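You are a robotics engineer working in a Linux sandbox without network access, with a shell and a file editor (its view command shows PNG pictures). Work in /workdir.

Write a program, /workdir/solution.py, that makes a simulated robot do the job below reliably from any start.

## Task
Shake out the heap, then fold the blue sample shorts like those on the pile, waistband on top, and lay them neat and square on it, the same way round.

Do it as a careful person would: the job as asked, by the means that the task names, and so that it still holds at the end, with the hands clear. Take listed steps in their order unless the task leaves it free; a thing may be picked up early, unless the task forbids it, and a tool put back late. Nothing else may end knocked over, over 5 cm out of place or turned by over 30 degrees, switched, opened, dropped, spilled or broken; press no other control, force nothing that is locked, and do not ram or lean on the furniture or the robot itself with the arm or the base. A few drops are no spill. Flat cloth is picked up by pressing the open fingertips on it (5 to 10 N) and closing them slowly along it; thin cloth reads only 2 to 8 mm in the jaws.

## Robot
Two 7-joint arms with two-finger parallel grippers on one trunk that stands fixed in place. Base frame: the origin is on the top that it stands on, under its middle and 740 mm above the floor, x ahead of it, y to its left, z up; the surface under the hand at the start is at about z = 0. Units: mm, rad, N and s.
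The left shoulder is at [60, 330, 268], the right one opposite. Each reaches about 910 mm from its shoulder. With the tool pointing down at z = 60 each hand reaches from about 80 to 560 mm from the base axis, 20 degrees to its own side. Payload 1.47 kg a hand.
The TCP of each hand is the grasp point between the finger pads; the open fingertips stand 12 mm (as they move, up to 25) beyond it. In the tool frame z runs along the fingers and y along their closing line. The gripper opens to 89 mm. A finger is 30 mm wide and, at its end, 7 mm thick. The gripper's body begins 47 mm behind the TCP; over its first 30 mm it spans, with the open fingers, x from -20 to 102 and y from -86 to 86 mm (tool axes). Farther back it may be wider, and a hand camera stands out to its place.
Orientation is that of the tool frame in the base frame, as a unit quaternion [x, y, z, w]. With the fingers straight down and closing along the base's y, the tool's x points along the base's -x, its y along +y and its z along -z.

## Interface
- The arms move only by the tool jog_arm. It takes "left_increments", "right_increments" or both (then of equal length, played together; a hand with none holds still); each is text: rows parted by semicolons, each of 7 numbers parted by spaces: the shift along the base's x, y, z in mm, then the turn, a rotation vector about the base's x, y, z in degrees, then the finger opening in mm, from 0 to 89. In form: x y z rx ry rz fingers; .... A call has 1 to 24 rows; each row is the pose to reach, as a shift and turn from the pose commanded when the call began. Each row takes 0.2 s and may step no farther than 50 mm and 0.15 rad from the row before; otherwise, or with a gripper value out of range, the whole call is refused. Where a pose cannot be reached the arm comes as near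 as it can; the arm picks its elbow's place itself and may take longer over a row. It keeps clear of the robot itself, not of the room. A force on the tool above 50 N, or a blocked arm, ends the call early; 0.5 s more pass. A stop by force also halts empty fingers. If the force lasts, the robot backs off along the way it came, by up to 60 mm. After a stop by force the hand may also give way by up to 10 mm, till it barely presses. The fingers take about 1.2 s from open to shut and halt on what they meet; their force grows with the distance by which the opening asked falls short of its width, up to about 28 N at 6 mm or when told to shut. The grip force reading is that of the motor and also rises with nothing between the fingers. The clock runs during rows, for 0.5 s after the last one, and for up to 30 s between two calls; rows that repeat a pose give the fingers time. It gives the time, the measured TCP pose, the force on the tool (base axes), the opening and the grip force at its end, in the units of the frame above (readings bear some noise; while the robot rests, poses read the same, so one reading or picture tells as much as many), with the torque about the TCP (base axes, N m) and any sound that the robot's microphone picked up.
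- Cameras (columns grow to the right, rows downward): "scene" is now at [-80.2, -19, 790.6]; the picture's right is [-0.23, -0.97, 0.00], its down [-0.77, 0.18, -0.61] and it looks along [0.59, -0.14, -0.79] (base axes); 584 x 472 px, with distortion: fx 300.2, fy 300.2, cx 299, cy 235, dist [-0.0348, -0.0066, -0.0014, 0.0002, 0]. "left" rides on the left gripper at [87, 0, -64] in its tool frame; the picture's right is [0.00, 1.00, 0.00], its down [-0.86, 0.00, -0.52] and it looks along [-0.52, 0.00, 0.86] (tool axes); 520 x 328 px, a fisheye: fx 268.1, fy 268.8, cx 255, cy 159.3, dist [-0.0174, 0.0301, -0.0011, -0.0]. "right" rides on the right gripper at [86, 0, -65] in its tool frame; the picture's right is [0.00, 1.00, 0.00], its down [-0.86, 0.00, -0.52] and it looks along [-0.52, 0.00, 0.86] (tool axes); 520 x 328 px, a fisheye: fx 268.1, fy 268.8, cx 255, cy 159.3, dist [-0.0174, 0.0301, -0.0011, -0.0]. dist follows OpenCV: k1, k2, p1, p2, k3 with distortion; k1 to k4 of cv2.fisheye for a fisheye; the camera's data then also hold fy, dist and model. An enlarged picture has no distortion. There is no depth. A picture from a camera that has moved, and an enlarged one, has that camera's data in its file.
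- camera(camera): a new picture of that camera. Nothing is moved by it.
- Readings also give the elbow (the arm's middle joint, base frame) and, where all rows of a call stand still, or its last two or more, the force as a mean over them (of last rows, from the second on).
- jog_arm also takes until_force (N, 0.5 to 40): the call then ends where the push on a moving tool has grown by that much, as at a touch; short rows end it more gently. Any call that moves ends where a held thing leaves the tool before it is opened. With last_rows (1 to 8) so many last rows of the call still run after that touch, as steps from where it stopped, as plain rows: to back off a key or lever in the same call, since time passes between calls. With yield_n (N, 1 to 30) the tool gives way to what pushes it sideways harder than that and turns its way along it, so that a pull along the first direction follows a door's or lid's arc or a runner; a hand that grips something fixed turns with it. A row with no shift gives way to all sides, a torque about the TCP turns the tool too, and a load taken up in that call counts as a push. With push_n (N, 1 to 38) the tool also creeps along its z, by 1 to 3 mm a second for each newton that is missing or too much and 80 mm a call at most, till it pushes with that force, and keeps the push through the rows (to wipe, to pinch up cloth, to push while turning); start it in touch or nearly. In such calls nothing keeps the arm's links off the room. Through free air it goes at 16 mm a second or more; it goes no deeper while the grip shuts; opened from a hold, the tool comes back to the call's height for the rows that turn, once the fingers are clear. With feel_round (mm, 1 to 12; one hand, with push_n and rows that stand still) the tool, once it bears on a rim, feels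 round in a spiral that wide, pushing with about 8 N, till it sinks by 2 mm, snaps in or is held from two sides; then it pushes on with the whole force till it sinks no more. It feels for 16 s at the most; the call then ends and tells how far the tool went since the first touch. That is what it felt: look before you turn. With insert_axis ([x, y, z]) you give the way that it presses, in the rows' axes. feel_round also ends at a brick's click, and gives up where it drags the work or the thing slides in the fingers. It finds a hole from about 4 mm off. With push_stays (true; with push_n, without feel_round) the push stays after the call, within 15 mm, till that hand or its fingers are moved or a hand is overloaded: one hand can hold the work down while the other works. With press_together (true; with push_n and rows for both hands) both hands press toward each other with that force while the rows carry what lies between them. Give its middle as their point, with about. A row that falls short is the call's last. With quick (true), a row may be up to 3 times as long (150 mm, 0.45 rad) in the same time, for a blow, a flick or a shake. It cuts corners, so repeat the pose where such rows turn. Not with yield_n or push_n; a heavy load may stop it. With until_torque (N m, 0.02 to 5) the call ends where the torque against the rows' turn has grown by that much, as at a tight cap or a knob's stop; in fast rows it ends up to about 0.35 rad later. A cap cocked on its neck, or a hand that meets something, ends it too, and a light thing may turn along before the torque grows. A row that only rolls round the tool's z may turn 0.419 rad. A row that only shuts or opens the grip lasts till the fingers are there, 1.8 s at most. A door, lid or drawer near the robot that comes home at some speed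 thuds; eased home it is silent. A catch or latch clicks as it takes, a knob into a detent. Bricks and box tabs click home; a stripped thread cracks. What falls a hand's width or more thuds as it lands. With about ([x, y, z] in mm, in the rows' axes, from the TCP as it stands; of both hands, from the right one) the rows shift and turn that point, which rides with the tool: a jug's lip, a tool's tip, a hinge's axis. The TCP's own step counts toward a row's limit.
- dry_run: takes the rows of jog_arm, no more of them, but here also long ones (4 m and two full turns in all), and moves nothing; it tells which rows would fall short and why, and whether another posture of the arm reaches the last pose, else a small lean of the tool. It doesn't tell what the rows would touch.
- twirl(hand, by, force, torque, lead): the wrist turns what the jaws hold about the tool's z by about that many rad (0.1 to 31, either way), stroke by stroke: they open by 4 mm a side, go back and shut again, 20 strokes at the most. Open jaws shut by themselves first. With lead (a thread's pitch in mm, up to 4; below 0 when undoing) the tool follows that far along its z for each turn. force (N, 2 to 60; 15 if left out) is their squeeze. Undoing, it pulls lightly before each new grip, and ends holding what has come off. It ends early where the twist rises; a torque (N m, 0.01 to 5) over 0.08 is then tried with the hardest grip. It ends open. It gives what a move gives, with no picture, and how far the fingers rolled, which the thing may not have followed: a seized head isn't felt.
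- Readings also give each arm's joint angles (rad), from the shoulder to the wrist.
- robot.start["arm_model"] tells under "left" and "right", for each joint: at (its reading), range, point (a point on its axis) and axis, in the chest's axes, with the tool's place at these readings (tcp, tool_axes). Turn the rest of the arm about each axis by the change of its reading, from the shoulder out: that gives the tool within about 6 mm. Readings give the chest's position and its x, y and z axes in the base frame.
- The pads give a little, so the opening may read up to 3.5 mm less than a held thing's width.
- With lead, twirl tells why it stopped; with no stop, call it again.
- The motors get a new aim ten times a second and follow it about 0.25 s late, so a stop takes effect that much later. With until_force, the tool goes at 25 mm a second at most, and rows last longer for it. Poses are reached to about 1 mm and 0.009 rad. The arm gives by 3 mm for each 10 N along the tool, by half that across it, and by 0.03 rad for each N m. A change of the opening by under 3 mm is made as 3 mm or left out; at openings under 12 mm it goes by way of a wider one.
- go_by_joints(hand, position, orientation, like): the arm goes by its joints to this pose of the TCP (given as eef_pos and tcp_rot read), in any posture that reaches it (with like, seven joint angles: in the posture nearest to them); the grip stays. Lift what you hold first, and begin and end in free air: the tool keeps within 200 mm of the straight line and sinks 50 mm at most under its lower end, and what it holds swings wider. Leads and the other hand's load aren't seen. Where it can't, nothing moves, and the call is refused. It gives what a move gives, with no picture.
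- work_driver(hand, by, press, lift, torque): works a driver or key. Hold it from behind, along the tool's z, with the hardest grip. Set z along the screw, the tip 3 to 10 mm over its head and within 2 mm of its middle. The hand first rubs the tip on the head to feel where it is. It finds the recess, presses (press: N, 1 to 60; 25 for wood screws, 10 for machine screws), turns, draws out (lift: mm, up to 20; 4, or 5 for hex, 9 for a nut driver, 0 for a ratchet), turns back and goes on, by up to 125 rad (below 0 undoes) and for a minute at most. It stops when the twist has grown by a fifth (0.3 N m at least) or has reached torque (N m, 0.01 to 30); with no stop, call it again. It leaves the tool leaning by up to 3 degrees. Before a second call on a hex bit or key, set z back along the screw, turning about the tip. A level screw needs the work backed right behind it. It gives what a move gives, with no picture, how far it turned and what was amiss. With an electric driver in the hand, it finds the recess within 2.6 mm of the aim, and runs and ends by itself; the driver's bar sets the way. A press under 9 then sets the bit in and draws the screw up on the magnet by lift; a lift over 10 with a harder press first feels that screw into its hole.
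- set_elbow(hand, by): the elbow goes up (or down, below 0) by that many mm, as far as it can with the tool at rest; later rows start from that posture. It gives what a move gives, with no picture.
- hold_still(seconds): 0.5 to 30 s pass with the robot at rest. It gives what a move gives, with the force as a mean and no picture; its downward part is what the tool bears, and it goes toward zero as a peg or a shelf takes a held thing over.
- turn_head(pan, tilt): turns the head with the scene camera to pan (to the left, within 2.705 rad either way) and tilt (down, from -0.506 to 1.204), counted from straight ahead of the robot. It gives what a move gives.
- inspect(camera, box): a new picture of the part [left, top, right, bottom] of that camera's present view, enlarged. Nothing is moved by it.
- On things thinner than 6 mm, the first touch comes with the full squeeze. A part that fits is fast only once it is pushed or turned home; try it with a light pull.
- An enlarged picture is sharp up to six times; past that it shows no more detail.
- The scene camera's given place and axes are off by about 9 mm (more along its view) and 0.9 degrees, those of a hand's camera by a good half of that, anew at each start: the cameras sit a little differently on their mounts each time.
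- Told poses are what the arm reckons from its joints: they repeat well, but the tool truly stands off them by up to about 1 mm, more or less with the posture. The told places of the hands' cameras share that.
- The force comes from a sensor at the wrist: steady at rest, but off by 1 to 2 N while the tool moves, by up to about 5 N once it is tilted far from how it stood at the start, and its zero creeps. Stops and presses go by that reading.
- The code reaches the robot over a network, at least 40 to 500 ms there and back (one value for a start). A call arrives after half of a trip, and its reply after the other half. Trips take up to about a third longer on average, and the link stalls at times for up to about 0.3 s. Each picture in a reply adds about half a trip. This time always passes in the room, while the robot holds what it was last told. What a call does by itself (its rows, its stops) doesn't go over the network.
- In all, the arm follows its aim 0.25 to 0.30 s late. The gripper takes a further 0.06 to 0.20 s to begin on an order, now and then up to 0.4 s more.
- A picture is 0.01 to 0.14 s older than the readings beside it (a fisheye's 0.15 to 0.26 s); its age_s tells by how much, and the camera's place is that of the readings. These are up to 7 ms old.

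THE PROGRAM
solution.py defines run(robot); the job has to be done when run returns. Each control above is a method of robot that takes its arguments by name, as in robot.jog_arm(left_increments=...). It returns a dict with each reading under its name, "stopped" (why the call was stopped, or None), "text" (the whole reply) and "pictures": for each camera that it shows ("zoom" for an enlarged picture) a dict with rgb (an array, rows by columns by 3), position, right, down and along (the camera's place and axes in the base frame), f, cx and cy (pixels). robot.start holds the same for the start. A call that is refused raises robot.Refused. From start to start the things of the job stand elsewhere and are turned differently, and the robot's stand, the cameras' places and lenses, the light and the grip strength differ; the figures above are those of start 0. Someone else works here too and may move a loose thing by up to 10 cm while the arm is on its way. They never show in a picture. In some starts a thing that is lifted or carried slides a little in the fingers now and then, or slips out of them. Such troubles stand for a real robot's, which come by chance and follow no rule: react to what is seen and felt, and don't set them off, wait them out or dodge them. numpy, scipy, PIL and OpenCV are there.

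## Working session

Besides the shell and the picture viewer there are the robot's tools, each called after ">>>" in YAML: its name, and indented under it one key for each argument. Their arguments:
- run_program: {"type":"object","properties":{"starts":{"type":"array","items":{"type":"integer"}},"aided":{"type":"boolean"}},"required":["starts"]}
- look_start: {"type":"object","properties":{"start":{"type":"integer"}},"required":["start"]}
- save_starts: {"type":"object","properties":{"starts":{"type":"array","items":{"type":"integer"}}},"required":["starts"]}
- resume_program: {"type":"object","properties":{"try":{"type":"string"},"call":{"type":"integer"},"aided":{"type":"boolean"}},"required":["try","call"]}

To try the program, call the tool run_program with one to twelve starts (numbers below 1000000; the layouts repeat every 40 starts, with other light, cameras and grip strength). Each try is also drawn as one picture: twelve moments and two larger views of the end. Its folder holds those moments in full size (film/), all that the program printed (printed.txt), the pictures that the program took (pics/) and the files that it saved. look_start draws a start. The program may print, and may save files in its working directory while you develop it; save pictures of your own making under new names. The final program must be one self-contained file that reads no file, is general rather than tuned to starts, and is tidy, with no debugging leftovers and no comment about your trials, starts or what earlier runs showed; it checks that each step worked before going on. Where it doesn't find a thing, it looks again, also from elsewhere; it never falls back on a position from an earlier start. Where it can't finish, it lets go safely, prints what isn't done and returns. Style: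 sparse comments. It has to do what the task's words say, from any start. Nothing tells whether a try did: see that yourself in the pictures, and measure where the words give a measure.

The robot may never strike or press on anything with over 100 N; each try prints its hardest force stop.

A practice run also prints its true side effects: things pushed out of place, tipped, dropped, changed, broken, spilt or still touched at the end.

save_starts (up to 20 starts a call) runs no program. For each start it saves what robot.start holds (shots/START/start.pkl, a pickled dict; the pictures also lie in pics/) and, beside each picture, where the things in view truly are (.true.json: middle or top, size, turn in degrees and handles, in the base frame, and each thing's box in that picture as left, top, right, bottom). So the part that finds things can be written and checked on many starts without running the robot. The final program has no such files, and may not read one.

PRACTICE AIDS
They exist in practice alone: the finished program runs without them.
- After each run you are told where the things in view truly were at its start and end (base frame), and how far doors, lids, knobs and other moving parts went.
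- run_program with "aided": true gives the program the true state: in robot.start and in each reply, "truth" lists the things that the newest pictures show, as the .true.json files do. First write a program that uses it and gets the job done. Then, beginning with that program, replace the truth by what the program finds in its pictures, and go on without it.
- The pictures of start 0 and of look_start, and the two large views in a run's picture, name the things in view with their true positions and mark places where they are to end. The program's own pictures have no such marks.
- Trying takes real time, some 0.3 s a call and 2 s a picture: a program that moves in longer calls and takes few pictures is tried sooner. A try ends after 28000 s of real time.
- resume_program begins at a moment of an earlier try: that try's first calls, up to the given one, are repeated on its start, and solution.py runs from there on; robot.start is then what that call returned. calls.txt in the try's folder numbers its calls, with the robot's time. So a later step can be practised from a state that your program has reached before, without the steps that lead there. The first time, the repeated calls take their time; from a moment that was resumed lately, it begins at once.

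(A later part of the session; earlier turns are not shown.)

```bash
cd /workdir; cat src/e_job.py
```

```text
# ---------------------------------------------------------------- the job

INSET = 16          # how far inside an edge the fingers close
FOLD = 222          # from the waistband to the crosswise fold
MAX_STEPS = 40
PACKET = np.array([259., 230.])
HEM_SPAN = 480
TRAIL = 260         # how far behind the hands the lowest part comes to lie
STRIP = np.array([(0, -40), (250, -100), (520, -80), (520, 80), (250, 100), (0, 40)], float)
WAY_DOWN = ((100, 265, 40), (55, 170, 35), (-66, 78, 25), (-101, 72, 22))   # y on the pile, height, lean


class Job:
    """Each step looks at the lying shorts, does one thing and returns the next step with the frame it left them in."""

    def __init__(self, robot):
        self.robot, self.arms = robot, Arms(robot)
        self.pile = None
        self.holds, self.missed = [], []

    def get_ready(self):
        arms = self.arms
        arms.unwind('left', (450, 300, 300))
        start, rotation = arms.position('right'), arms.rotation('right')
        clear = np.array([600., -400., 330.])
        arms.jog({'right': [(start + (clear - start) * t, rotation, OPEN) for t in (1 / 3, 2 / 3, 1, 1)]}, quick=True)
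        arms.unwind('right', clear)
        self.eye = Eye(self.robot)
        for spots in (((560, 20, 190), (560, -330, 190)), ((430, 250, 170), (430, -150, 220)), PARKED.values()):
            arms.move({h: [(p, bearing(h, p), 0, OPEN)] for h, p in zip(HANDS, spots)}, step=120, hold=2)
            for hand in HANDS:
                self.eye.sight_fingers(arms.position(hand), arms.rotation(hand), arms.width(hand))
        self.eye.calibrate()
        log('fix', np.degrees(self.eye.fix[:3]) * 10, self.eye.fix[3:], len(self.eye.sightings))  # DEV

    def search(self, look, thing):
        """What a look finds; failing that, it looks again with the head turned."""
        found = look()
        for gaze in (*GAZES[1:], GAZES[0]):
            if found:
                break
            self.eye.turn(*gaze)
            found = look()
        if not found:
            raise Stuck(f'{thing} could not be found')
        return found

    def survey(self):
        """Finds the table and the pile, or sees that the pile still lies where it did."""
        cam = self.eye.whole()
        blue, green, red = colours(cam, self.eye.tint)
        bare = largest(from_above(cam, green | blue, 0))
        table = self.arms.table = self.arms.table or Table(bare)
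        pile = from_above(cam, red, 34) & (table.local(MAP_XY) > 0).all(-1)
        pile = cv2.morphologyEx(pile.astype(np.uint8), cv2.MORPH_OPEN, disc(4)) > 0
        if self.pile:
            moved = (pile & (self.room.pile < -18)) | (from_above(cam, green, 34) & (self.room.pile > 18))
            if moved.sum() * CELL ** 2 < 1200:
                return self.pile
            frames = [Frame(self.pile.point(x, y), self.pile.yaw + turn)
                      for x, y in np.mgrid[-120:121:15, -120:121:15].reshape(2, -1).T for turn in range(-32, 33, 8)]
        elif pile.any():
            frames = frames_over(largest(pile), FOLDED, range(0, 360, 4))
        else:
            return None
        frame, misfit = fit_outline(pile, FOLDED, frames, hidden=from_above(cam, blue, 34))
        log('table', table.origin, table.yaw, table.wall, 'pile', frame.origin, frame.yaw, misfit)  # DEV
        if misfit > 8:
            return self.pile
        self.pile, self.room = frame, Room(self.arms, bare, frame)
        self.cam0 = cam; save_job(self)  # DEV
        return frame

    def lying(self):
        surface = np.dstack([MAP_XY, self.room.ground + 7])
        return self.search(lambda: self.eye.shape(surface, self.room.view), 'the shorts')

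    def hanging(self):
        """Points of the hanging cloth: their depth under the hands and their offset to the left."""
        hands = self.arms.shut()
        top = np.mean([self.arms.position(h) for h in hands], 0)
        left = self.arms.middle().y if len(hands) == 2 else way(heading(top - self.eye.told['position']) + 90)
        grid = np.stack(np.mgrid[40:600:5, -280:281:5], -1)
        surface = top + grid @ np.array([-UP, left])
        cam = self.eye.close_up(surface[::8, ::8].reshape(-1, 3))
        points = grid[largest(sample(cam, colours(cam, self.eye.tint)[0], surface) > 0.5)]
        if len(points) < 300:
            raise Retry('the shorts do not hang in view')
        return points

    def pinch(self, spots):
        """Pinches at {hand: (point, face)}, and remembers where the fingers came up empty."""
        try:
            self.arms.pinch({h: (self.room.on_ground(p), face, 44) for h, (p, face) in spots.items()})
        except Missed:
            self.missed += [p for h, (p, _) in spots.items() if not self.arms.holds(h)]
            raise
        self.missed = []

    def misses_near(self, points):
        return sum((np.linalg.norm(points - p, axis=1) < 70 for p in self.missed), np.zeros(len(points)))

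    def pinch_spots(self, shape, bulk):
        """For each place on the outline: where to pinch it, and a surcharge. A thick heap seems larger than it is."""
        far = np.maximum(0, -(shape.inward * unit(shape.edge - self.eye.told['position'][:2])).sum(1))
        misses = self.misses_near(shape.edge)
        spots = shape.edge + (INSET + 6 * far + bulk * (8 + 22 * far) + 12 * misses)[:, None] * shape.inward
        spots, deeper = self.room.off_edges(spots, shape.inward)
        return spots, 25 * misses + 0.7 * deeper

    def shake_out(self, widest):
        """Lifts the cloth over the table with both hands, draws it taut, shakes it and eases it to that span."""
        arms = self.arms
        needs = dict(under=[(0, 0)], holds=[level(45, widest + 60, 520), level(-45, widest + 60, 440)])
        _, place = self.room.arrange([(None, yaw, (yaw / 15) ** 2, needs) for yaw in range(-40, 41, 10)])
        arms.lift(160, step=80)
        arms.across(place, [level(0, min(arms.span(), widest), 520)], step=80, hold=1)
        arms.stretch(widest + 80)
        arms.shake(ease=max(0, arms.span() - widest))
        snap_hang(self)  # DEV

    def lay(self, ways, step, drift=0, **needs):
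        """Takes the cloth that hangs from both hands along the best of the ways down, toward the robot, and lets go.

        Each way is a list of (x, z) with further needs. The frame returned has its x toward the trailing edge."""
        arms, options = self.arms, []
        for way_down, more in ways:
            stations = [level(x, min(arms.span(), 390 + x), z) for x, z in way_down]
            options += [(stations, yaw, (yaw / 20) ** 2, dict(needs, holds=stations, **more)) for yaw in range(-60, 61, 6)]
        (start, *way_down), place = self.room.arrange(options)
        log('lay', start['left'], place.origin, place.yaw)  # DEV
        arms.across(place, [{h: at(p, 470) for h, p in start.items()}, start], step=70, hold=4)
        arms.across(place, [self.room.raised(place, station) for station in way_down], step=step)
        arms.let_go(HANDS, -drift * place.x)
        return place

    def lay_strip(self, length, face=0):
        """Draws the cloth that hangs from one hand onto the table, so quickly that its tip does not tuck under."""
        arms, (hand,) = self.arms, self.arms.shut()
        reach, options = min(length, 500) - 35, []
        for scale, haste in ((1, 0), (0.85, 30)):
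            start = scale * min(length + 85, 540)
            stations = [{hand: (x, 0, z)} for x, z in ((start, length + 40), (start - 95, length + 5), (60, 95), (0, LOW))]
            needs = dict(cloth=scatter(STRIP) * [reach / 500, 1], pairs=[[(10, 0), (reach - 15, 0)]], holds=stations)
            options += [(stations, yaw, haste, needs) for yaw in range(-180, 180, 10)]
        (start, first, *way_down), place = self.room.arrange(options)
        log('lay strip', round(length), place.origin, place.yaw)  # DEV
        move = partial(arms.lead, place, face=place.yaw + face)
        move([{hand: at(start[hand], max(length + 40, min(470, arms.position(hand)[2])))}, start], step=70, hold=4)
        move([first, self.room.raised(place, way_down[0])], step=112)
        move([self.room.raised(place, way_down[1])], step=30)
        arms.let_go([hand])
        return place

    def hang_by_one(self, shape, wish, what, bulk=0.2):
        """Lets the cloth hang from one point, so that it untangles, and lays it in a strip."""
        arms = self.arms
        spots, cost = self.pinch_spots(shape, bulk)
        cost = np.array([cost + wish + self.room.lone_cost(hand, spots) for hand in HANDS])
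        which, i = np.unravel_index(np.argmin(cost), cost.shape)
        hand, inward = HANDS[which], heading(shape.inward[i])
        log('take one %.2f' % shape.share, what)  # DEV
        snap_shape(shape, 'lie', [spots[i]])  # DEV
        face = easy_face(hand, spots[i], inward)
        needs = dict(under=[(0, 0)], holds=[{hand: (0, 0, z)} for z in (600, 500)])
        _, place = self.room.arrange([(None, 0, 0, needs)], near=(520, -100))
        self.pinch({hand: (spots[i], face)})
        self.holds.append(what if wish[i] < wish.min() + 45 else 'corner')
        arms.lift(200, step=80)
        arms.lead(place, [{hand: (0, 0, 600)}], face, step=80, hold=1)
        arms.shake()
        snap_hang(self)  # DEV
        return self.open_out, self.lay_strip(np.clip(self.hanging()[:, 0].max(), 250, 560), face - inward)

    def hang_by_two(self, shape, hem, other):
        """Lets the cloth hang from two corners and lays it down; the frame returned starts at the first of them."""
        spots, cost = self.pinch_spots(shape, 0.2)
        some = np.arange(0, len(spots), 3)
        left, right = (some[k].ravel() for k in np.indices((len(some),) * 2))
        cost = (np.array([hem[left] + other[right], other[left] + hem[right]])
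                + cost[left] + cost[right] + self.room.pair_cost(spots[left], spots[right]))
        which, best = np.unravel_index(np.argmin(cost), cost.shape)
        pair = left[best], right[best]
        log('take two %.2f' % shape.share, round(gap(*spots[list(pair)])))  # DEV
        snap_shape(shape, 'lie', spots[list(pair)])  # DEV
        self.pinch({h: (spots[i], easy_face(h, spots[i], heading(shape.inward[i]))) for h, i in zip(HANDS, pair)})
        self.holds.append('hems')
        self.shake_out(HEM_SPAN)
        points = self.hanging()
        length, hem_y = min(points[:, 0].max(), 350), 195 * SIDES[which][1]
        # Drawn in over the table's edge, the lowest part cannot tuck under.
        ways = [([(x, 420), (x, length - 115), (70, length - 115), (0, LOW)],
                 dict(beyond=[(x - 60, y) for y in (-130, 0, 130)])) for x in range(380, 570, 60)]
        cloth = points[::len(points) // 60] * [(TRAIL + 20) / points[:, 0].max(), 1]
        place = self.lay(ways, 42, cloth=cloth, pairs=[[(TRAIL, 125), (TRAIL, -125)]])
        return self.open_out, Frame(place.point(0, hem_y), place.yaw)

    def waist_hold(self, shape, expected):
        """Where left and right pinch the ends of the waistband and to which side the legs lie, or None."""
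        ends = shape.waistband(expected)
        repeats = len(list(takewhile('waist'.__eq__, self.holds[::-1])))
        if ends is None or shape.share < (0.42, 0.7, 0.85, np.inf)[repeats] or self.misses_near(ends).max() > 1:
            return None
        along = unit(ends[1] - ends[0])
        down, inward = along @ [[0, 1], [-1, 0]], np.array([along, -along])
        spots = ends + 18 * inward + 24 * down + 10 * self.misses_near(ends)[:, None] * (inward + down)
        spots, _ = self.room.off_edges(spots, inward)
        cost, side = min((self.room.pair_cost(*spots[::side]), side) for side in (1, -1))
        log('waist cost', round(cost), round(gap(*ends)), round(gap(*spots)))  # DEV
        return (spots[::side], side) if cost < 200 and gap(*spots) > 175 else None

    def spread(self, shape, spots, side):
        """Takes both ends of the waistband and draws the shorts out flat, the legs away from the robot."""
        log('take waist %.2f' % shape.share, round(gap(*spots)), 'side', side)  # DEV
        snap_shape(shape, 'lie', spots)  # DEV
        hold = {h: at(p, 0) for h, p in zip(HANDS, spots)}
        faces = line_faces([hold, {h: np.array(p) for h, p in level(400, 260, 0).items()}])
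        self.pinch({h: (p, faces[h]) for h, p in zip(HANDS, spots)})
        self.holds.append('waist')
        self.shake_out(300)
        # Shorts that were turned over are let go from higher up, or the waistband would curl under.
        last, drift = ((35, 80), 45) if side < 0 else ((0, LOW), 0)
        return self.halve, self.lay([([(460, 415), (365, 380), (70, 105), last], {})], 28, drift,
                                    cloth=scatter(WHOLE) - [25, 0], pairs=[[(-10, 0), (320, 0)]],
                                    bare=[(320, y) for y in (-70, 0, 70)])

    def open_out(self, shape, frame):
        """Works from corner to corner: hung by any corner a hem is lowest, hung by both hems the waistband."""
        if frame is None:
            frame, self.holds = Frame((0, 0), 0), ['nothing']
        x, y = frame.local(shape.edge).T
        last = self.holds[-1]
        expected = (last == 'hems') & (x > x.max() - 120) | (last == 'waist') & (x < x.min() + 100)
        hold = self.waist_hold(shape, expected)
        if hold:
            return self.spread(shape, *hold)
        dull = 250 * np.maximum(0, shape.fill - 0.29)
        if last == 'nothing':
            return self.hang_by_one(shape, dull, 'corner', np.clip((0.55 - shape.share) / 0.25, 0, 1))
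        low = dull + 70 * maximum_filter1d(shape.band, 31, mode='wrap') - x
        kept = dull + 0.7 * np.hypot(x, y)
        if last == 'waist' and shape.share > 0.7:
            return self.hang_by_two(shape, low - y, low + y)
        if last == 'hems':
            return self.hang_by_one(shape, kept, 'hem')
        tips = [np.argmin(low), np.argmin(kept)]
        at_waist = maximum_filter1d(shape.band, 91, mode='wrap')[tips]
        full_length = gap(*shape.edge[tips]) > 440
        log('length', round(gap(*shape.edge[tips])), at_waist)  # DEV
        if last == 'hem' and full_length and not at_waist[1]:
            return self.hang_by_two(shape, low, kept)
        return self.hang_by_one(shape, low, 'hem' if full_length or not at_waist[0] else 'corner')

    def close_legs(self, frame, hems):
        """Slides the inner hem corner of one leg up to that of the other; returns the y of their joint."""
        corners = frame.local(hems)
        mover = np.argmax(np.linalg.norm(corners - [corners[:, 0].max(), 0], axis=1))
        side = (1, -1)[mover]
        x, y = corners[1 - mover]
        joint = y if abs(y) < 35 else 0
        spot = frame.world(corners[mover] + [-25, side * 25])
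        hand = min(HANDS, key=lambda h: self.room.pinch_cost(h, spot[:2]))
        shift = frame.point(max(x, corners[mover, 0]), joint + side * 8) - at(hems[mover], 0)
        self.arms.slide(hand, self.room.on_ground(spot), easy_face(hand, spot, frame.yaw), shift)
        return joint + side * 4

    def middle_line(self, shape, frame):
        """The frame of the open shorts, on the centre seam, and the inner corners of their hems."""
        left, right = (shape.corner(frame.point(-15, y), 55) for y in (145, -145))
        frame = Frame((left + right) / 2, heading(left - right) - 90)
        frame = shape.stitches.centre_seam(frame) or frame
        return Frame(frame.point(shape.crossing(frame, 0), 0), frame.yaw)

    def halve(self, shape, frame):
        """Lifts the open shorts by their middle line, so that the halves hang together, and lays them down."""
        joint = None
        for slides in range(4):
            frame = self.middle_line(shape, frame)
            hems = shape.inner_hems(frame, joint)
            x, y = frame.local(hems).T
            snap_shape(shape, 'open', hems, lines=[frame.world(WHOLE)])  # DEV
            log('hems', x, y)  # DEV
            if shape.share < 0.72 or x.min() < 300 or x.max() < 330 or np.abs(y).max() > 130:
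                raise Retry('the shorts do not lie flat')
            if 'halve' in _STOP: return None, None  # DEV
            if gap(*hems) < 26:
                break
            if slides == 3:
                raise Retry('the legs do not stay together')
            joint = self.close_legs(frame, hems)
            shape = self.lying()
        top = frame.local(shape.waist)
        top = top[(np.abs(top) < [45, 30]).all(1), 0]
        waist = frame.point(INSET + max(0, np.median(top) if len(top) > 9 else 0), 0)
        return self.stack, self.hang_halves(waist, frame.point(x.min() - 26, y.mean()))

    def hang_halves(self, waist, legs):
        arms, hold = self.arms, Frame((20, 10), 8)

        def stations(hands, span):
            return [{h: hold.point(x, y, z) for h, x in zip(hands, (0, span))}
                    for y, z in ((280, 260), (45, LOW + 5), (0, LOW))]

        options = []
        for hands, side in ((HANDS, -1), (HANDS[::-1], 1)):
            pinch = self.room.pair_cost(*(waist[:2], legs[:2])[::-side])
            needs = dict(cloth=scatter(HALF), grips=[(FOLD, 195), (FOLD, 22)], holds=stations(hands, 335))
            options += [(hands, yaw, pinch + (wrap(yaw + 90 - self.pile.yaw) / 20) ** 2, needs)
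                        for yaw in range(0, side * 121, side * 10)]
        hands, frame = self.room.arrange(options)
        spots = {h: self.room.on_ground(p) for h, p in zip(hands, (waist, legs))}
        faces = line_faces([spots] + [{h: frame.point(*s[h]) for h in HANDS} for s in stations(hands, 335)])
        arms.pinch({h: (spots[h], faces[h], opening) for h, opening in zip(hands, (44, 65))})
        log('widths waist %.1f legs %.1f' % tuple(arms.width(h) for h in hands))  # DEV
        arms.lift(200)
        start = stations(hands, arms.span())[0]
        arms.across(frame, [{h: at(p, 380) for h, p in start.items()}])
        arms.stretch(380)
        arms.shake()
        start, *way_down = stations(hands, arms.span())
        arms.across(frame, [start], hold=5)
        arms.across(frame, [self.room.raised(frame, s) for s in way_down], step=25)
        arms.let_go(HANDS)
        return frame

    def stack(self, shape, frame):
        """Lifts the halved shorts by the crosswise fold and draws them onto the pile, waistband on top."""
        arms, pile = self.arms, self.pile
        frame, misfit = fit_outline(shape.mask, HALF, frames_over(shape.mask, HALF, frame.yaw + np.arange(-30, 31, 5)))
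        astray = -lookup(depth_map(polygon_mask(frame.world(HALF))), shape.edge).min()
        fold = FOLD + np.median([shape.crossing(frame, y) for y in range(20, 121, 20)])
        x, y = frame.local(shape.cells).T
        inner, outer = np.percentile(y[np.abs(x - fold) < 15], [0.5, 99.5])
        # A slightly slanted fold swings legs that lie too narrow outward.
        slant = np.clip((254 - np.percentile(y, 99.9)) / 3.3, 0, 5)
        spots = {'left': self.room.on_ground(frame.point(fold + slant, outer - 26)),
                 'right': self.room.on_ground(frame.point(fold - slant, inner + 20))}
        log('half misfit %.1f astray %d fold %d width %d %d slant %.1f' % (misfit, astray, fold, inner, outer, slant))  # DEV
        snap_half(self, frame, shape=shape)  # DEV
        if misfit > 10 or astray > 35:
            raise Retry('the halves do not lie on each other')
        span = gap(*spots.values())

        def station(y, z):
            return {'left': (span - 100, y - slant, z), 'right': (-100, y + slant, z)}

        stations = [station(y, z) for y, z, _ in WAY_DOWN]
        leans = [lean * pile.y for *_, lean in WAY_DOWN]
        faces = line_faces([spots] + [{h: pile.point(*s[h]) for h in HANDS} for s in stations])
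        arms.pinch({h: (spots[h], faces[h], 58) for h in HANDS})
        arms.lift(320, step=40)
        pile = self.survey()
        arms.across(pile, [station(-60, 340)], step=40, hold=3)
        arms.across(pile, [station(WAY_DOWN[0][0], 310), stations[0]], leans[:1] * 2, step=30, hold=5)
        arms.across(pile, stations[1:], leans[1:], step=20)
        arms.let_go(HANDS)
        return self.inspect, pile

    def packet(self):
        surface = np.dstack([MAP_XY, np.full(MAP_XY.shape[:2], PILE_TOP + 15)])
        return self.eye.shape(surface, self.room.pile > -90, thickness=18)

    def inspect(self, *_):
        """Accepts the folded shorts if they have the pile's outline, size and place."""
        shape = self.packet()
        if shape is None:
            raise Retry('the shorts do not lie on the pile')
        snap_packet(self, shape)  # DEV
        xy = self.pile.local(shape.cells)
        proud = np.array([-xy.min(0), xy.max(0)]) - PACKET / 2
        frame, misfit = fit_outline(shape.mask, FOLDED, [self.pile])
        astray = -lookup(depth_map(polygon_mask(frame.world(FOLDED))), shape.edge).min()
        log('packet', proud.ravel(), 'misfit %.1f astray %d turn %.1f' % (misfit, astray, frame.yaw - self.pile.yaw))  # DEV
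        if proud.max() > 13 or min(proud.min(), proud.sum(0).min()) < -21 or abs(frame.yaw - self.pile.yaw) > 6:
            raise Retry('the folded shorts are not square with the pile')
        if misfit > 8 or astray > 14:
            raise Retry('the fold is not neat')
        return None, None

    def put_down(self):
        """Gets whatever still hangs from a hand safely onto the table, and clears the hands."""
        arms = self.arms
        for _ in range(3):
            holding = [h for h in HANDS if arms.holds(h)]
            if all(arms.position(h)[2] < 110 and lookup(self.room.top, arms.position(h)) > 0 for h in holding):
                break
            hand = max(holding, key=arms.width)
            with suppress(Retry, self.robot.Refused):
                arms.let_go([OTHER[hand]])
                arms.lift(max(300, arms.position(hand)[2]))
                self.holds = ['corner']
                return self.lay_strip(520)
        with suppress(self.robot.Refused):
            arms.let_go(HANDS)

    def work(self):
        self.get_ready()
        step, frame, misses = self.open_out, None, 0
        for _ in range(MAX_STEPS):
            self.search(self.survey, 'the pile')
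            log('STEP', step.__name__, 'after call', _CALLS[0], 't', self.arms.last['clock'])  # DEV
            if self.arms.last['clock'] > _LIMIT[0] and step == self.open_out: raise Stuck('time')  # DEV
            try:
                step, frame = step(self.lying(), frame)
                misses = 0
            except (Retry, self.robot.Refused) as trouble:
                print(f'Trying again: {trouble}.')
                log('RETRY', trouble)  # DEV
                misses += 1
                lies_open = step == self.halve and not self.arms.shut()
                strip = self.put_down()
                if not isinstance(trouble, Missed) or misses > 2:
                    step, frame = self.open_out, frame if lies_open else strip
            if step is None:
                return
        raise Stuck('the shorts did not come to lie neatly')


def run(robot):
    robot = Counted(robot)  # DEV
    job = Job(robot)
    try:
        job.work()
    except Exception as trouble:
        import traceback; log(traceback.format_exc())  # DEV
        job.put_down()
        print(f'Not done: the shorts are not folded on the pile, as {trouble}.')
    else:
        print('The shorts lie folded on the pile.')
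```

```bash
cd /workdir; cat src/dev.py; cat tmp/sum.sh tmp/seq.py tmp/mo.py tmp/ed.py; ls runs | tail -30; nproc
```

```text
import time as _time
np.set_printoptions(precision=0, suppress=True, linewidth=250)
_T0 = _time.time()
_N = [0]
_TRUTH = [None]
def log(*a):
    with open('log.txt', 'a') as f: print(*a, file=f)
def log_truth(r):
    for t in r.get('truth', []):
        if 'blue' in t['name']:
            _TRUTH[0] = t
            log('   truth', 'open', t.get('lies_open'), 'top', t.get('top_z'), 'corners', np.array(t['own_corners']).astype(int).tolist(), 'neck', t.get('neck'))
def log_jog(a, goals):
    r = a.last
    for h, (p, q, w) in goals.items():
        f, l = a.stance(h)
        log(h[0], 't%.1f' % r['clock'], p, 'err', a.position(h) - p, 'face', round(f), l[:2], 'F', a.force(h), 'w', a.width(h), 'g', r[h + '_grip_force'],
            'q', ' '.join('%.1f' % v for v in r[h + '_joint angles']), 'el%d' % (a.table.local(r[h + '_elbow'])[1] - a.table.wall) if a.table else '', '%ds' % (_time.time() - _T0))
    ex = [l for l in r['text'].split('\n') if not l.startswith(('left_', 'right_', 'chest', 'head', 'clock', 'left joints', 'right joints', 'stops so', 'hardest', 'truth'))]
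    if ex: log('   ', str(ex)[:300])
def held(arms):
    t = arms.last.get('truth') or []
    t = [x for x in t if 'blue' in x['name']] or [_TRUTH[0]]
    if not t[0]: return '??'
    c = np.array(t[0]['own_corners']); out = ''
    for h in HANDS:
        d = np.linalg.norm(c - arms.position(h), axis=1)
        out += 'HHWW'[np.argmin(d)] if d.min() < 60 else '-'
    return out
def to_map(shape, p):
    S = shape.surface[::2, ::2]; d = np.linalg.norm(project(shape.cam, S) - project(shape.cam, np.array(p, float)), axis=-1)
    return MAP_XY[::2, ::2].reshape(-1, 2)[np.argmin(d)]
def snap_shape(shape, name, marks=(), arms=None, lines=()):
    hang = np.ptp(shape.surface[..., 2]) > 200
    S = cv2.resize(shape.surface.astype(np.float32), None, fx=2, fy=2)
    im = sample(shape.cam, shape.cam['rgb'], S)[..., ::-1]
    im = np.clip(im * 150 / max(60, np.percentile(im[im > 0], 80)), 0, 255).astype(np.uint8).copy()
    px = lambda p: (int(p[1] - MAP_LOW[1]), int(p[0] - MAP_LOW[0]))
    for p, b in zip(shape.edge, shape.band): cv2.circle(im, px(p), 2 if b else 0, (0, 255, 0) if b else (255, 255, 255), -1)
    for p in shape.waist: cv2.circle(im, px(p), 1, (0, 160, 0), -1)
    for p in marks: cv2.circle(im, px(p), 7, (0, 255, 255), 2)
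    for l in lines: cv2.polylines(im, [np.array([px(p) for p in l])], True, (255, 255, 0), 1)
    t = _TRUTH[0]; text = name + ' area %.2f' % (shape.share)
    if t:
        for i, p in enumerate(t['own_corners']): cv2.circle(im, px(to_map(shape, p)), 5, (0, 0, 255) if i < 2 else (255, 0, 255), -1)
        text += ' x ' + ' '.join('%d' % ((np.array(p) - shape.surface[0, 0]) @ unit(np.cross(shape.surface[0, 0] - shape.surface[9, 0], shape.surface[0, 0] - shape.surface[0, 9]))) for p in t['own_corners']) if hang else ' open %.2f top %d' % (t['lies_open'], t['top_z'])
    im = (im[60:860, 300:1100][:, ::-1] if hang else im[200:1000, 200:1000][::-1, ::-1]).copy()
    cv2.putText(im, text, (5, 75), 0, 1.2, (0, 255, 255), 3)
    if arms: cv2.putText(im, 'span %d %s w %.1f %.1f' % (arms.span(), held(arms), arms.width('left'), arms.width('right')), (5, 120), 0, 1.2, (0, 255, 255), 3)
    _N[0] += 1
    cv2.imwrite('v%02d_%s.jpg' % (_N[0], name), im)
    import pickle
    enc = lambda c: {**c, 'rgb': cv2.imencode('.png', c['rgb'])[1]}
    pickle.dump({'cam': enc(shape.cam), 'tiles': [enc(c) for c in shape.tiles], 'truth': t, 'surface': shape.surface[::4, ::4].astype(np.float32), 'mask': np.packbits(shape.mask)}, open('v%02d_%s.pkl' % (_N[0], name), 'wb'))

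def save_job(job):
    import pickle
    pickle.dump({'fix': job.eye.fix, 'tint': job.eye.tint, 'told': job.eye.told, 'cam': job.cam0}, open('job.pkl', 'wb'))
def restore(robot, folder, fix=None):
    import pickle, json, glob, os
    job = Job(robot); job.arms.last = robot.hold_still(seconds=0.5); eye = job.eye = Eye.__new__(Eye); eye.robot = robot
    folder = '/workdir/runs/' + folder
    if fix is None:
        d = pickle.load(open(folder + '/job.pkl', 'rb')); eye.fix, eye.tint, eye.told, cam = d['fix'], d['tint'], d['told'], d['cam']
    else:
        def load(p):
            c = {k: (np.array(v) if isinstance(v, list) else v) for k, v in json.load(open(p[:-4] + '.json')).items()}; c['rgb'] = cv2.imread(p)[:, :, ::-1]; return c
        fs = sorted(glob.glob(folder + '/pics/*scene.png')); eye.told = load(fs[1]); eye.tint = table_colour(eye.told)
        eye.fix = np.array([*np.radians(np.array(fix[:3]) / 10), *fix[3:]]); cam = remounted(load(fs[2]), eye.fix)
    eye.whole = lambda: cam; job.survey(); del eye.whole
    job.arms.opening = {h: 0 if job.arms.width(h) < 15 else job.arms.width(h) for h in HANDS}
    return job
def photo(job, name, points=None, margin=40):
    cam = job.eye.close_up(np.array(points), margin) if points is not None else job.eye.whole()
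    _N[0] += 1
    cv2.imwrite('v%02d_%s.jpg' % (_N[0], name), cam['rgb'][..., ::-1])
_CALLS = [0]; _LIMIT = [330]; _STOP = []; _V = [0]
class Counted:
    def __init__(self, robot): self._r = robot
    def __getattr__(self, name):
        v = getattr(self._r, name)
        if name in ('start', 'Refused'): return v
        def call(**k):
            _CALLS[0] += 1
            return v(**k)
        return call


def snap_packet(job, shape, name='end'):
    pile = job.pile; g = np.stack(np.mgrid[-190:190:0.6, -190:190:0.6], -1)[::-1, ::-1].transpose(1, 0, 2)
    S = pile.world(g, 53); im = sample(shape.cam, shape.cam['rgb'], S)[::-1, :, ::-1]
    im = np.clip(im * 170 / np.percentile(im, 85), 0, 255).astype(np.uint8).copy()
    px = lambda q: (int((190 - q[0]) / 0.6), int((190 + q[1]) / 0.6))
    cv2.polylines(im, [np.array([px(q) for q in FOLDED])], True, (255, 255, 0), 1)
    for q in pile.local(shape.edge): cv2.circle(im, px(q), 0, (255, 255, 255), -1)
    for q in pile.local(shape.waist)[::3]: cv2.circle(im, px(q), 1, (0, 200, 0), -1)
    xy = pile.local(shape.cells); t = _TRUTH[0]; text = 'box %s %s' % (xy.min(0), xy.max(0))
    log('end', text)
    if t:
        for q in pile.local(t['corners']): cv2.circle(im, px(q), 4, (0, 255, 255), -1)
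        for i, q in enumerate(pile.local(t['own_corners'])): cv2.circle(im, px(q), 4, (0, 0, 255) if i < 2 else (255, 0, 255), -1)
        text += ' top %d' % t['top_z']
        f = lambda k: np.round(np.column_stack([pile.local(t[k]), np.array(t[k])[:, 2]])).astype(int).tolist()
        log('end true corners', f('corners'), 'own', f('own_corners'), 'neck', pile.local(t['neck']), 'top', t['top_z'], 'open', t['lies_open'])
    cv2.putText(im, text, (5, 50), 0, 0.8, (0, 255, 255), 2)
    _N[0] += 1
    cv2.imwrite('v%02d_%s.jpg' % (_N[0], name), im)
    import pickle
    enc = lambda c: {**c, 'rgb': cv2.imencode('.png', c['rgb'])[1]}
    pickle.dump({'cam': enc(shape.cam), 'tiles': [enc(c) for c in shape.tiles], 'truth': t, 'surface': shape.surface[::4, ::4].astype(np.float32), 'mask': np.packbits(shape.mask), 'pile': (pile.origin, pile.yaw)}, open('v%02d_%s.pkl' % (_N[0], name), 'wb'))
def hand_photo(job, hand, name):
    r = job.robot.camera(camera=hand); _N[0] += 1
    cv2.imwrite('v%02d_%s.jpg' % (_N[0], name), r['pictures'][hand]['rgb'][..., ::-1])
def snap_half(job, frame, name='half', shape=None):
    shape = shape or job.lying()
    frame, misfit = fit_outline(shape.mask, HALF, frames_over(shape.mask, HALF, frame.yaw + np.arange(-30, 31, 5)))
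    g = np.stack(np.mgrid[-50:450:0.9, -60:320:0.9], -1)
    im = sample(shape.cam, shape.cam['rgb'], frame.world(g, 10))[::-1, ::-1, ::-1]
    im = np.clip(im * 170 / np.percentile(im, 85), 0, 255).astype(np.uint8).copy()
    px = lambda q: (int((320 - q[1]) / 0.9), int((450 - q[0]) / 0.9))
    cv2.polylines(im, [np.array([px(q) for q in HALF])], True, (255, 255, 0), 1)
    t = _TRUTH[0]; text = 'fit %.1f' % misfit
    if t:
        for i, q in enumerate(frame.local(t['own_corners'])): cv2.circle(im, px(q), 4, (0, 0, 255) if i < 2 else (255, 0, 255), -1)
        text += ' top %d' % t['top_z']
        log('half', text, np.round(np.column_stack([frame.local(t['own_corners']), np.array(t['own_corners'])[:, 2]])).astype(int).tolist())
    cv2.putText(im, text, (5, 45), 0, 0.8, (0, 255, 255), 2)
    _N[0] += 1
    cv2.imwrite('v%02d_%s.jpg' % (_N[0], name), im)
    import pickle
    enc = lambda c: {**c, 'rgb': cv2.imencode('.png', c['rgb'])[1]}
    pickle.dump({'cam': enc(shape.cam), 'tiles': [enc(c) for c in shape.tiles], 'truth': t, 'surface': shape.surface[::4, ::4].astype(np.float32), 'mask': np.packbits(shape.mask), 'frame': (frame.origin, frame.yaw)}, open('v%02d_%s.pkl' % (_N[0], name), 'wb'))
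    return shape, frame

def snap_hang(job):
    arms = job.arms; hands = arms.shut()
    if len(hands) == 2: place = arms.middle()
    else:
        p = arms.position(hands[0]); place = Frame(p, heading(p - job.eye.told['position']))
    depth, y = np.mgrid[-80:620:1., 350:-350:-1.][..., None]
    surface = place.origin + y * place.y + (arms.position(hands[0])[2] - depth) * UP
    cam = job.eye.close_up(surface[::20, ::20].reshape(-1, 3))
    im = sample(cam, cam['rgb'], surface)[..., ::-1]
    im = np.pad(np.clip(im * 150 / max(60, np.percentile(im[im > 0], 60)), 0, 255).astype(np.uint8), ((40, 60), (50, 50), (0, 0)))
    t = _TRUTH[0]; text = held(arms) + (' %d' % arms.span() if len(hands) == 2 else '')
    if t:
        d = arms.position(hands[0])[2] - np.array(t['own_corners'])[:, 2]; text += ' ' + ' '.join('%d' % v for v in d)
    log('HANG', text)
    cv2.putText(im, text, (55, 85), 0, 1.2, (0, 255, 255), 3)
    _N[0] += 1
    cv2.imwrite('v%02d_hang.jpg' % _N[0], im)
#!/bin/bash
# one-line story of each try of a batch
cd /workdir
for d in $(ls -d runs/$1_start* | sort -t t -k3 -n); do echo "== $d"; grep -E "^(STEP|RETRY|take|HANG|lay |variant|BLOCKED|widths|hems|half mis|end box|end true|packet|length|REPRESS)" $d/log.txt | sed -E 's/STEP open_out after call ([0-9]+) t ([0-9]+)\.[0-9]/o\1/; s/STEP ([a-z]+) after call ([0-9]+) t ([0-9]+)\.[0-9]/\U\1\E@\2 t\3/; s/take share //; s/ cost -?[0-9]+ len / L/; s/ \[0 0\]//; s/ +/ /g; s/\.\]/]/g; s/\. / /g; s/\[ /[/g' | tr '\n' ';' | sed 's/;/; /g'; echo; done
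import cv2,glob,sys,numpy as np
H=int(sys.argv[1]); rows=[]
for r in sys.argv[2:]:
    fs=[f for f in sorted(glob.glob(f'/workdir/runs/{r}/v*.jpg')) if f[-7:-4] in('lie','ang','ist')]
    top,bot=[],[]
    for f in fs:
        im=cv2.imread(f); im=im[40:740,50:750] if 'lie' in f else im[40:740,50:750]
        im=cv2.resize(im,(H,H),interpolation=cv2.INTER_AREA)
        if 'lie' in f:
            if len(top)>len(bot): bot.append(im*0)
            top.append(im)
        else: bot.append(im)
    for k in (top,bot): rows.append(np.hstack((k+[np.zeros((H,H,3),np.uint8)]*9)[:8]))
cv2.imwrite('/workdir/tmp/a.jpg',np.vstack(rows),[1,90])
import sys, cv2, numpy as np
# usage: mo.py cols height files...
c=int(sys.argv[1]); H=int(sys.argv[2]); ims=[]
for f in sys.argv[3:]:
    im=cv2.imread(f); im=cv2.resize(im,(int(im.shape[1]*H/im.shape[0]),H),interpolation=cv2.INTER_CUBIC if H>im.shape[0] else cv2.INTER_AREA)
    cv2.putText(im,f.split('/')[-1][:-4],(3,16),0,0.55,(0,255,255),1); ims.append(im)
rows=[np.hstack(ims[i:i+c]) for i in range(0,len(ims),c)]
W=max(r.shape[1] for r in rows)
cv2.imwrite('/workdir/tmp/a.jpg',np.vstack([np.pad(r,((0,0),(0,W-r.shape[1]),(0,0))) for r in rows]),[1,90])
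def sub(p, pairs):
    s=open(p).read()
    for a,b in pairs:
        assert s.count(a)==1, (p, a, s.count(a))
        s=s.replace(a,b)
    open(p,'w').write(s)
032_start3
032_start33
032_start35
032_start36
032_start5
032_start9
033_start0
033_start12
033_start14
033_start2
033_start22
033_start29
033_start3
033_start33
033_start35
033_start36
033_start5
033_start9
034_start40
034_start43
034_start44
034_start45
034_start50
034_start51
034_start54
034_start62
034_start67
034_start69
034_start72
034_start75
2
```

```bash
cd /workdir; tmp/sum.sh 034 | cut -c1-900; python3 tmp/seq.py 240 034_start40 034_start43 034_start45
```

```text
== runs/034_start40
o15; take one 0.30 corner; REPRESS 0 6.8 11.5 -> 6.5 13.4; HANG W- 365 491 230 25; lay strip 515 [685 -125 0] 150.0; o32; length 499 [False True]; take one 0.48 hem; REPRESS 1 4.0 5.7 -> 2.3 27.6; HANG H- 569 8 377 531; lay strip 560 [685 -125 0] 150.0; o50; length 509 [True False]; take two 0.46 469; REPRESS 2 7.2 10.2 -> 5.2 28.0; HANG WH 481 326 7 194 20; lay (500, 240.5681452312421, 420) [310 -140 0] 6.0; o69; take one 0.44 hem; HANG W- 295 488 181 30; lay strip 560 [685 -125 0] 150.0; o86; length 515 [False True]; take one 0.45 hem; HANG H- 508 25 342 505; lay strip 475 [655 -140 0] 150.0; o103; length 472 [False False]; take two 0.43 428; HANG -H 477 193 20 61 135; lay (500, 238.76400482484792, 420) [310 -140 0] 6.0; o121; take one 0.42 hem; HANG -- 157 464 376 157; lay strip 500 [685 -125 0] 150.0; o138; length 488 [False False]; take two 0.51 444; REPRESS 0 4.0 9.9 -> 4.3 7.6; RE
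== runs/034_start43
o15; take one 0.26 corner; HANG W- 372 489 219 27; lay strip 560 [505 -80 0] 100.0; o31; length 499 [False True]; take one 0.44 hem; HANG H- 541 29 374 505; lay strip 465 [355 -245 0] 70.0; o48; length 524 [True False]; take two 0.42 484; REPRESS 0 5.9 12.9 -> 5.6 18.4; HANG WH 481 372 14 185 27; lay (440, 240.5500831427834, 420) [235 -170 0] 6.0; o67; take one 0.47 hem; HANG W- 356 508 222 35; lay strip 560 [505 -80 0] 100.0; o83; length 413 [False False]; take one 0.38 hem; HANG H- 489 41 282 454; lay strip 560 [505 -80 0] 100.0; o99; length 471 [False False]; take two 0.46 428; HANG HH 480 42 26 261 165; lay (440, 240.2005203991032, 420) [235 -170 0] 6.0; o116; take one 0.37 hem; REPRESS 1 4.3 9.5 -> 3.7 28.0; HANG -- 194 423 364 135; lay strip 465 [355 -245 0] 70.0; o133; length 456 [False False]; take two 0.38 417; REPRESS 2 4.3 8.2 -> 3.7 28.1; HANG H- 467 168 0 252 197; lay (380, 
== runs/034_start44
o15; take one 0.29 corner; HANG -- 251 259 254 260; lay strip 365 [355 -185 0] 70.0; o31; length 242 [False False]; take one 0.30 hem; HANG -- 509 93 275 456; lay strip 560 [505 -245 0] 130.0; o47; length 489 [False False]; take two 0.51 446; REPRESS 2 7.2 11.2 -> 6.1 17.1; HANG H- 476 21 94 212 162; lay (440, 238.45025686712944, 420) [220 -110 0] 12.0; o66; take waist 0.48 248 side -1; REPRESS 0 6.4 12.3 -> 6.7 9.9; HANG WW 266 309 379 13 9; lay (460, 133.45, 415) [190 -95 0] 6.0; HALVE@86 t157; hems [360 376] [45 -45]; hems [371 376] [0 -49]; hems [366 366] [-4 -4]; REPRESS 1 6.4 9.1 -> 5.6 22.9; widths waist 5.6 legs 4.8; STACK@123 t215; half misfit 6.3 astray 21 fold 228 width 0 227 slant 2.3; INSPECT@137 t243; end box [-122 -113] [114 116]; end true corners [[108, -111, 50], [27, 117, 50], [-127, 108, 59], [-117, -101, 56]] own [[115, 21, 49],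 [95, 46, 50], [20, 112, 30], [24, 118, 
== runs/034_start45
o15; take one 0.29 corner; HANG -W 259 409 230 46; lay strip 500 [445 -455 0] 80.0; o31; length 332 [False False]; take one 0.38 hem; HANG -- 193 84 345 369; lay strip 420 [355 -230 0] 60.0; o47; length 399 [False False]; take one 0.43 hem; REPRESS 1 4.3 7.8 -> 3.6 27.9; HANG -- 421 429 98 54; lay strip 550 [535 -155 0] 110.0; o64; length 418 [False True]; take one 0.41 hem; REPRESS 2 7.2 13.2 -> 7.2 14.1; HANG H- 28 495 463 310; lay strip 560 [535 -155 0] 110.0; o81; length 486 [True False]; take two 0.43 438; REPRESS 0 7.2 14.2 -> 6.0 22.2; HANG WH 479 18 346 8 194; lay (380, 239.8992496861964, 420) [295 -20 0] 42.0; o100; take one 0.59 hem; REPRESS 1 4.8 5.6 -> 2.9 28.1; HANG -- 421 250 135 282; lay strip 340 [445 -200 0] 70.0; o120; length 446 [False False]; take two 0.44 365; REPRESS 2 5.2 5.7 -> 3.1 27.4; HANG -- 393 126 224 93 203; lay (380, 196.94822289119546, 420) [295 -20 0] 42
== runs/034_start50
o15; take one 0.26 corner; REPRESS 2 5.9 10.1 -> 4.7 27.9; HANG W- 364 491 219 26; lay strip 560 [340 -230 0] 70.0; o32; length 507 [False True]; take one 0.50 hem; REPRESS 0 4.7 6.2 -> 4.0 7.1; HANG H- 555 20 376 524; lay strip 545 [340 -230 0] 70.0; o50; length 525 [False False]; take two 0.48 483; HANG HH 481 9 6 334 350; lay (440, 240.75, 420) [220 -125 0] 12.0; o67; take waist 0.51 243 side -1; HANG WW 250 392 405 12 17; lay (460, 125.15008989209716, 415) [175 -95 0] 6.0; HALVE@84 t166; hems [372 363] [45 -42]; hems [365 360] [7 -43]; hems [365 365] [2 2]; REPRESS 1 6.5 12.8 -> 5.3 28.1; widths waist 5.3 legs 4.7; STACK@121 t227; half misfit 5.1 astray 15 fold 223 width 1 223 slant 4.1; INSPECT@134 t255; end box [-122 -117] [126 120]; end true corners [[111, -112, 44], [128, 33, 61], [-116, 116, 47], [-116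, -101, 55]] own [[112, 23, 40], [128, 33, 61], [7, 124, 38], [32, 99, 64]] ne
== runs/034_start51
o15; take one 0.29 corner; HANG -- 191 451 346 149; lay strip 435 [325 -245 0] 70.0; o31; length 486 [False True]; take one 0.50 hem; REPRESS 0 3.1 3.7 -> 2.3 7.5; HANG -- 530 64 357 508; lay strip 560 [700 -155 0] 170.0; o49; length 502 [True False]; take two 0.49 455; REPRESS 1 6.8 12.7 -> 4.4 28.0; HANG WH 483 58 45 228 46; lay (440, 241.51346235769137, 420) [310 -185 0] 42.0; o68; take one 0.35 hem; HANG -- 272 484 324 74; lay strip 400 [385 -230 0] 80.0; o85; length 460 [False False]; take two 0.37 365; REPRESS 2 6.5 8.1 -> 4.7 27.8; HANG -- 386 238 105 231 50; lay (440, 193.1010939896509, 420) [310 -185 0] 42.0; o104; take one 0.41 hem; HANG -- 476 108 280 420; lay strip 520 [700 -155 0] 170.0; o121; length 427 [True False]; take one 0.49 corner; HANG H- 15 566 544 366; lay strip 515 [700 -155 0] 170.0; o137; length 508 [False False]; take one 0.52 hem; REPRESS 0 6.8 12.6 -> 6.8 10
== runs/034_start54
o15; take one 0.19 corner; HANG -W 255 392 221 46; lay strip 520 [355 55 0] -80.0; o31; length 389 [False False]; take one 0.34 hem; HANG -H 521 28 371 495; lay strip 560 [400 100 0] -90.0; o47; length 505 [False False]; take two 0.43 461; REPRESS 1 4.4 4.3 -> 3.2 27.5; HANG HH 480 39 26 335 298; lay (380, 240.4292255529681, 420) [355 -155 0] 42.0; o66; take waist 0.53 232 side -1; HANG WW 242 379 383 13 17; lay (460, 121.35303869289801, 415) [295 -185 0] 36.0; HALVE@83 t162; hems [355 387] [44 -20]; hems [384 384] [-16 -16]; widths waist 6.4 legs 4.0; STACK@110 t208; half misfit 12.6 astray 114 fold 218 width 1 301 slant 0.0; RETRY the halves do not lie on each other; o115; take one 0.63 corner; HANG H- 543 28 328 513; lay strip 560 [715 -140 0] 170.0; o131; length 486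 [True False]; take one 0.41 hem; HANG -W 301 509 239 27; lay strip 450 [715 -170 0] 150.0; o148; length 453 [False Fals
== runs/034_start62
o15; take one 0.29 corner; HANG -- 248 262 259 262; lay strip 365 [190 -95 0] 10.0; o31; length 260 [True False]; take one 0.29 corner; REPRESS 0 29.5 0.0 -> 0.0 15.3; RETRY a pinch came up empty; o40; length 258 [True False]; take one 0.29 corner; REPRESS 1 7.2 8.6 -> 6.0 14.2; HANG -- 490 85 235 423; lay strip 560 [490 -65 0] 100.0; o57; length 465 [False False]; take one 0.49 hem; REPRESS 2 4.5 4.0 -> 3.2 19.8; HANG -- 91 445 395 195; lay strip 380 [175 -95 0] 10.0; o76; length 415 [False False]; take one 0.37 hem; HANG -- 401 110 70 271; lay strip 510 [490 -65 0] 100.0; o93; length 404 [False False]; take one 0.38 hem; HANG H- 18 561 550 377; lay strip 560 [490 -65 0] 100.0; o110; length 539 [False False]; take two 0.46 485; HANG -H 483 14 57 357 323; lay (440, 241.60041908076235, 420) [235 -170 0] 6.0; o127; take waist 0.60 252 side -1; HANG WW 257 390 385 15 19; lay (460, 128.65008
== runs/034_start67
o15; take one 0.28 corner; HANG -- 176 459 352 149; lay strip 445 [355 -245 0] 80.0; o31; length 494 [False False]; take one 0.55 hem; REPRESS 2 3.3 7.5 -> 2.3 28.3; HANG H- 528 20 355 509; lay strip 560 [370 -230 0] 90.0; o49; length 494 [False False]; take two 0.52 452; REPRESS 0 6.9 12.1 -> 6.3 19.9; HANG -H 481 197 16 285 118; lay (440, 240.6146348416904, 420) [295 -125 0] 30.0; o68; take waist 0.42 232 side -1; REPRESS 1 2.3 6.9 -> 2.0 27.5; HANG -W 300 111 379 25 214; lay (460, 150.4314877278025, 415) [295 -200 0] 30.0; HALVE@85 t184; RETRY one leg lies over the other; o91; length 368 [False False]; take one 0.58 hem; REPRESS 2 5.9 11.2 -> 5.0 27.7; HANG -H 557 22 324 517; lay strip 560 [475 85 0] -100.0; o109; length 474 [True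 False]; take two 0.52 428; REPRESS 0 6.3 12.0 -> 5.3 27.8; REPRESS 0 4.3 6.8 -> 3.3 27.6; HANG HH 482 29 23 117 304; lay (440, 241.14457281887977, 420) [265
== runs/034_start69
o15; take one 0.29 corner; REPRESS 0 6.8 11.8 -> 6.0 12.2; HANG W- 366 495 231 25; lay strip 525 [535 -230 0] 110.0; o32; take waist 0.52 202 side 1; REPRESS 1 7.6 12.9 -> 6.8 18.8; HANG WW 214 372 379 25 28; lay (460, 107.10762111073143, 415) [295 -200 0] 36.0; HALVE@50 t103; RETRY one leg lies over the other; o58; take two 0.84 326; REPRESS 2 6.8 10.3 -> 3.6 27.8; REPRESS 2 4.3 6.8 -> 3.1 27.8; HANG HH 481 17 43 346 345; lay (440, 240.6435174693056, 420) [325 -155 0] 18.0; o78; take waist 0.68 230 side -1; REPRESS 0 7.6 11.6 -> 6.8 15.9; HANG WW 240 354 376 24 16; lay (460, 120.41646482105344, 415) [295 -200 0] 36.0; HALVE@98 t201; hems [341 313] [15 -59]; RETRY a corner is not where it should be; o110; take two 0.81 334; REPRESS 1 2.9 6.5 -> 2.4 27.9; HANG -- 480 52 63 286 261; lay (440, 240.1196889053457, 420) [325 -155 0] 18.0; o128; take waist 0.66 262 side -1; HANG WW 276 348 356 
== runs/034_start72
o15; take one 0.29 corner; HANG -- 254 268 250 248; lay strip 380 [325 -230 0] 60.0; o31; length 239 [True False]; take one 0.31 corner; REPRESS 1 6.8 10.0 -> 6.4 13.5; HANG W- 517 52 34 286; lay strip 560 [505 -65 0] 100.0; o48; length 508 [False True]; take one 0.49 hem; REPRESS 2 5.2 3.8 -> 2.8 20.2; HANG H- 44 567 537 375; lay strip 560 [505 -65 0] 100.0; o66; length 520 [False False]; take two 0.48 477; HANG -H 481 22 70 311 330; lay (440, 240.6002545717689, 420) [220 -170 0] 12.0; o84; take waist 0.60 215 side -1; HANG -W 223 376 417 50 16; lay (460, 111.85017881076453, 415) [190 -95 0] 0.0; HALVE@100 t203; hems [372 371] [67 21]; RETRY a corner is not where it should be; o113; take two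 0.83 275; REPRESS 0 4.4 4.2 -> 3.6 7.7; HANG -H 479 19 81 306 326; lay (440, 239.65188294691114, 420) [235 -170 0] 6.0; o132; take waist 0.60 212 side -1; REPRESS 1 8.0 13.0 -> 7.2 17.6; HANG WW 227
== runs/034_start75
o15; take one 0.29 corner; HANG -- 254 261 228 236; lay strip 345 [505 -245 0] 140.0; o31; length 228 [True False]; take one 0.32 corner; HANG -W 369 504 246 38; lay strip 440 [190 -50 0] -40.0; o47; take waist 0.47 217 side -1; HANG WW 229 374 384 16 32; lay (460, 114.90001087902472, 415) [190 -95 0] 0.0; HALVE@63 t113; hems [379 362] [18 -31]; hems [381 381] [15 15]; widths waist 7.6 legs 3.6; STACK@88 t156; half misfit 13.8 astray 66 fold 215 width 4 276 slant 0.0; RETRY the halves do not lie on each other; o94; take one 0.58 corner; HANG -- 106 445 415 336; lay strip 540 [520 100 0] -110.0; o111; length 418 [True False]; take one 0.42 corner; REPRESS 1 6.3 10.3 -> 5.0 28.0; HANG -W 501 360 45 224; lay strip 520 [520 100 0] -110.0; o129; length 481 [False True]; take one 0.47 hem; REPRESS 2 4.3 6.7 -> 2.6 27.1; HANG -H 40 515 473 272; lay strip 560 [520 100 0] -110.0; o147; length 500
```

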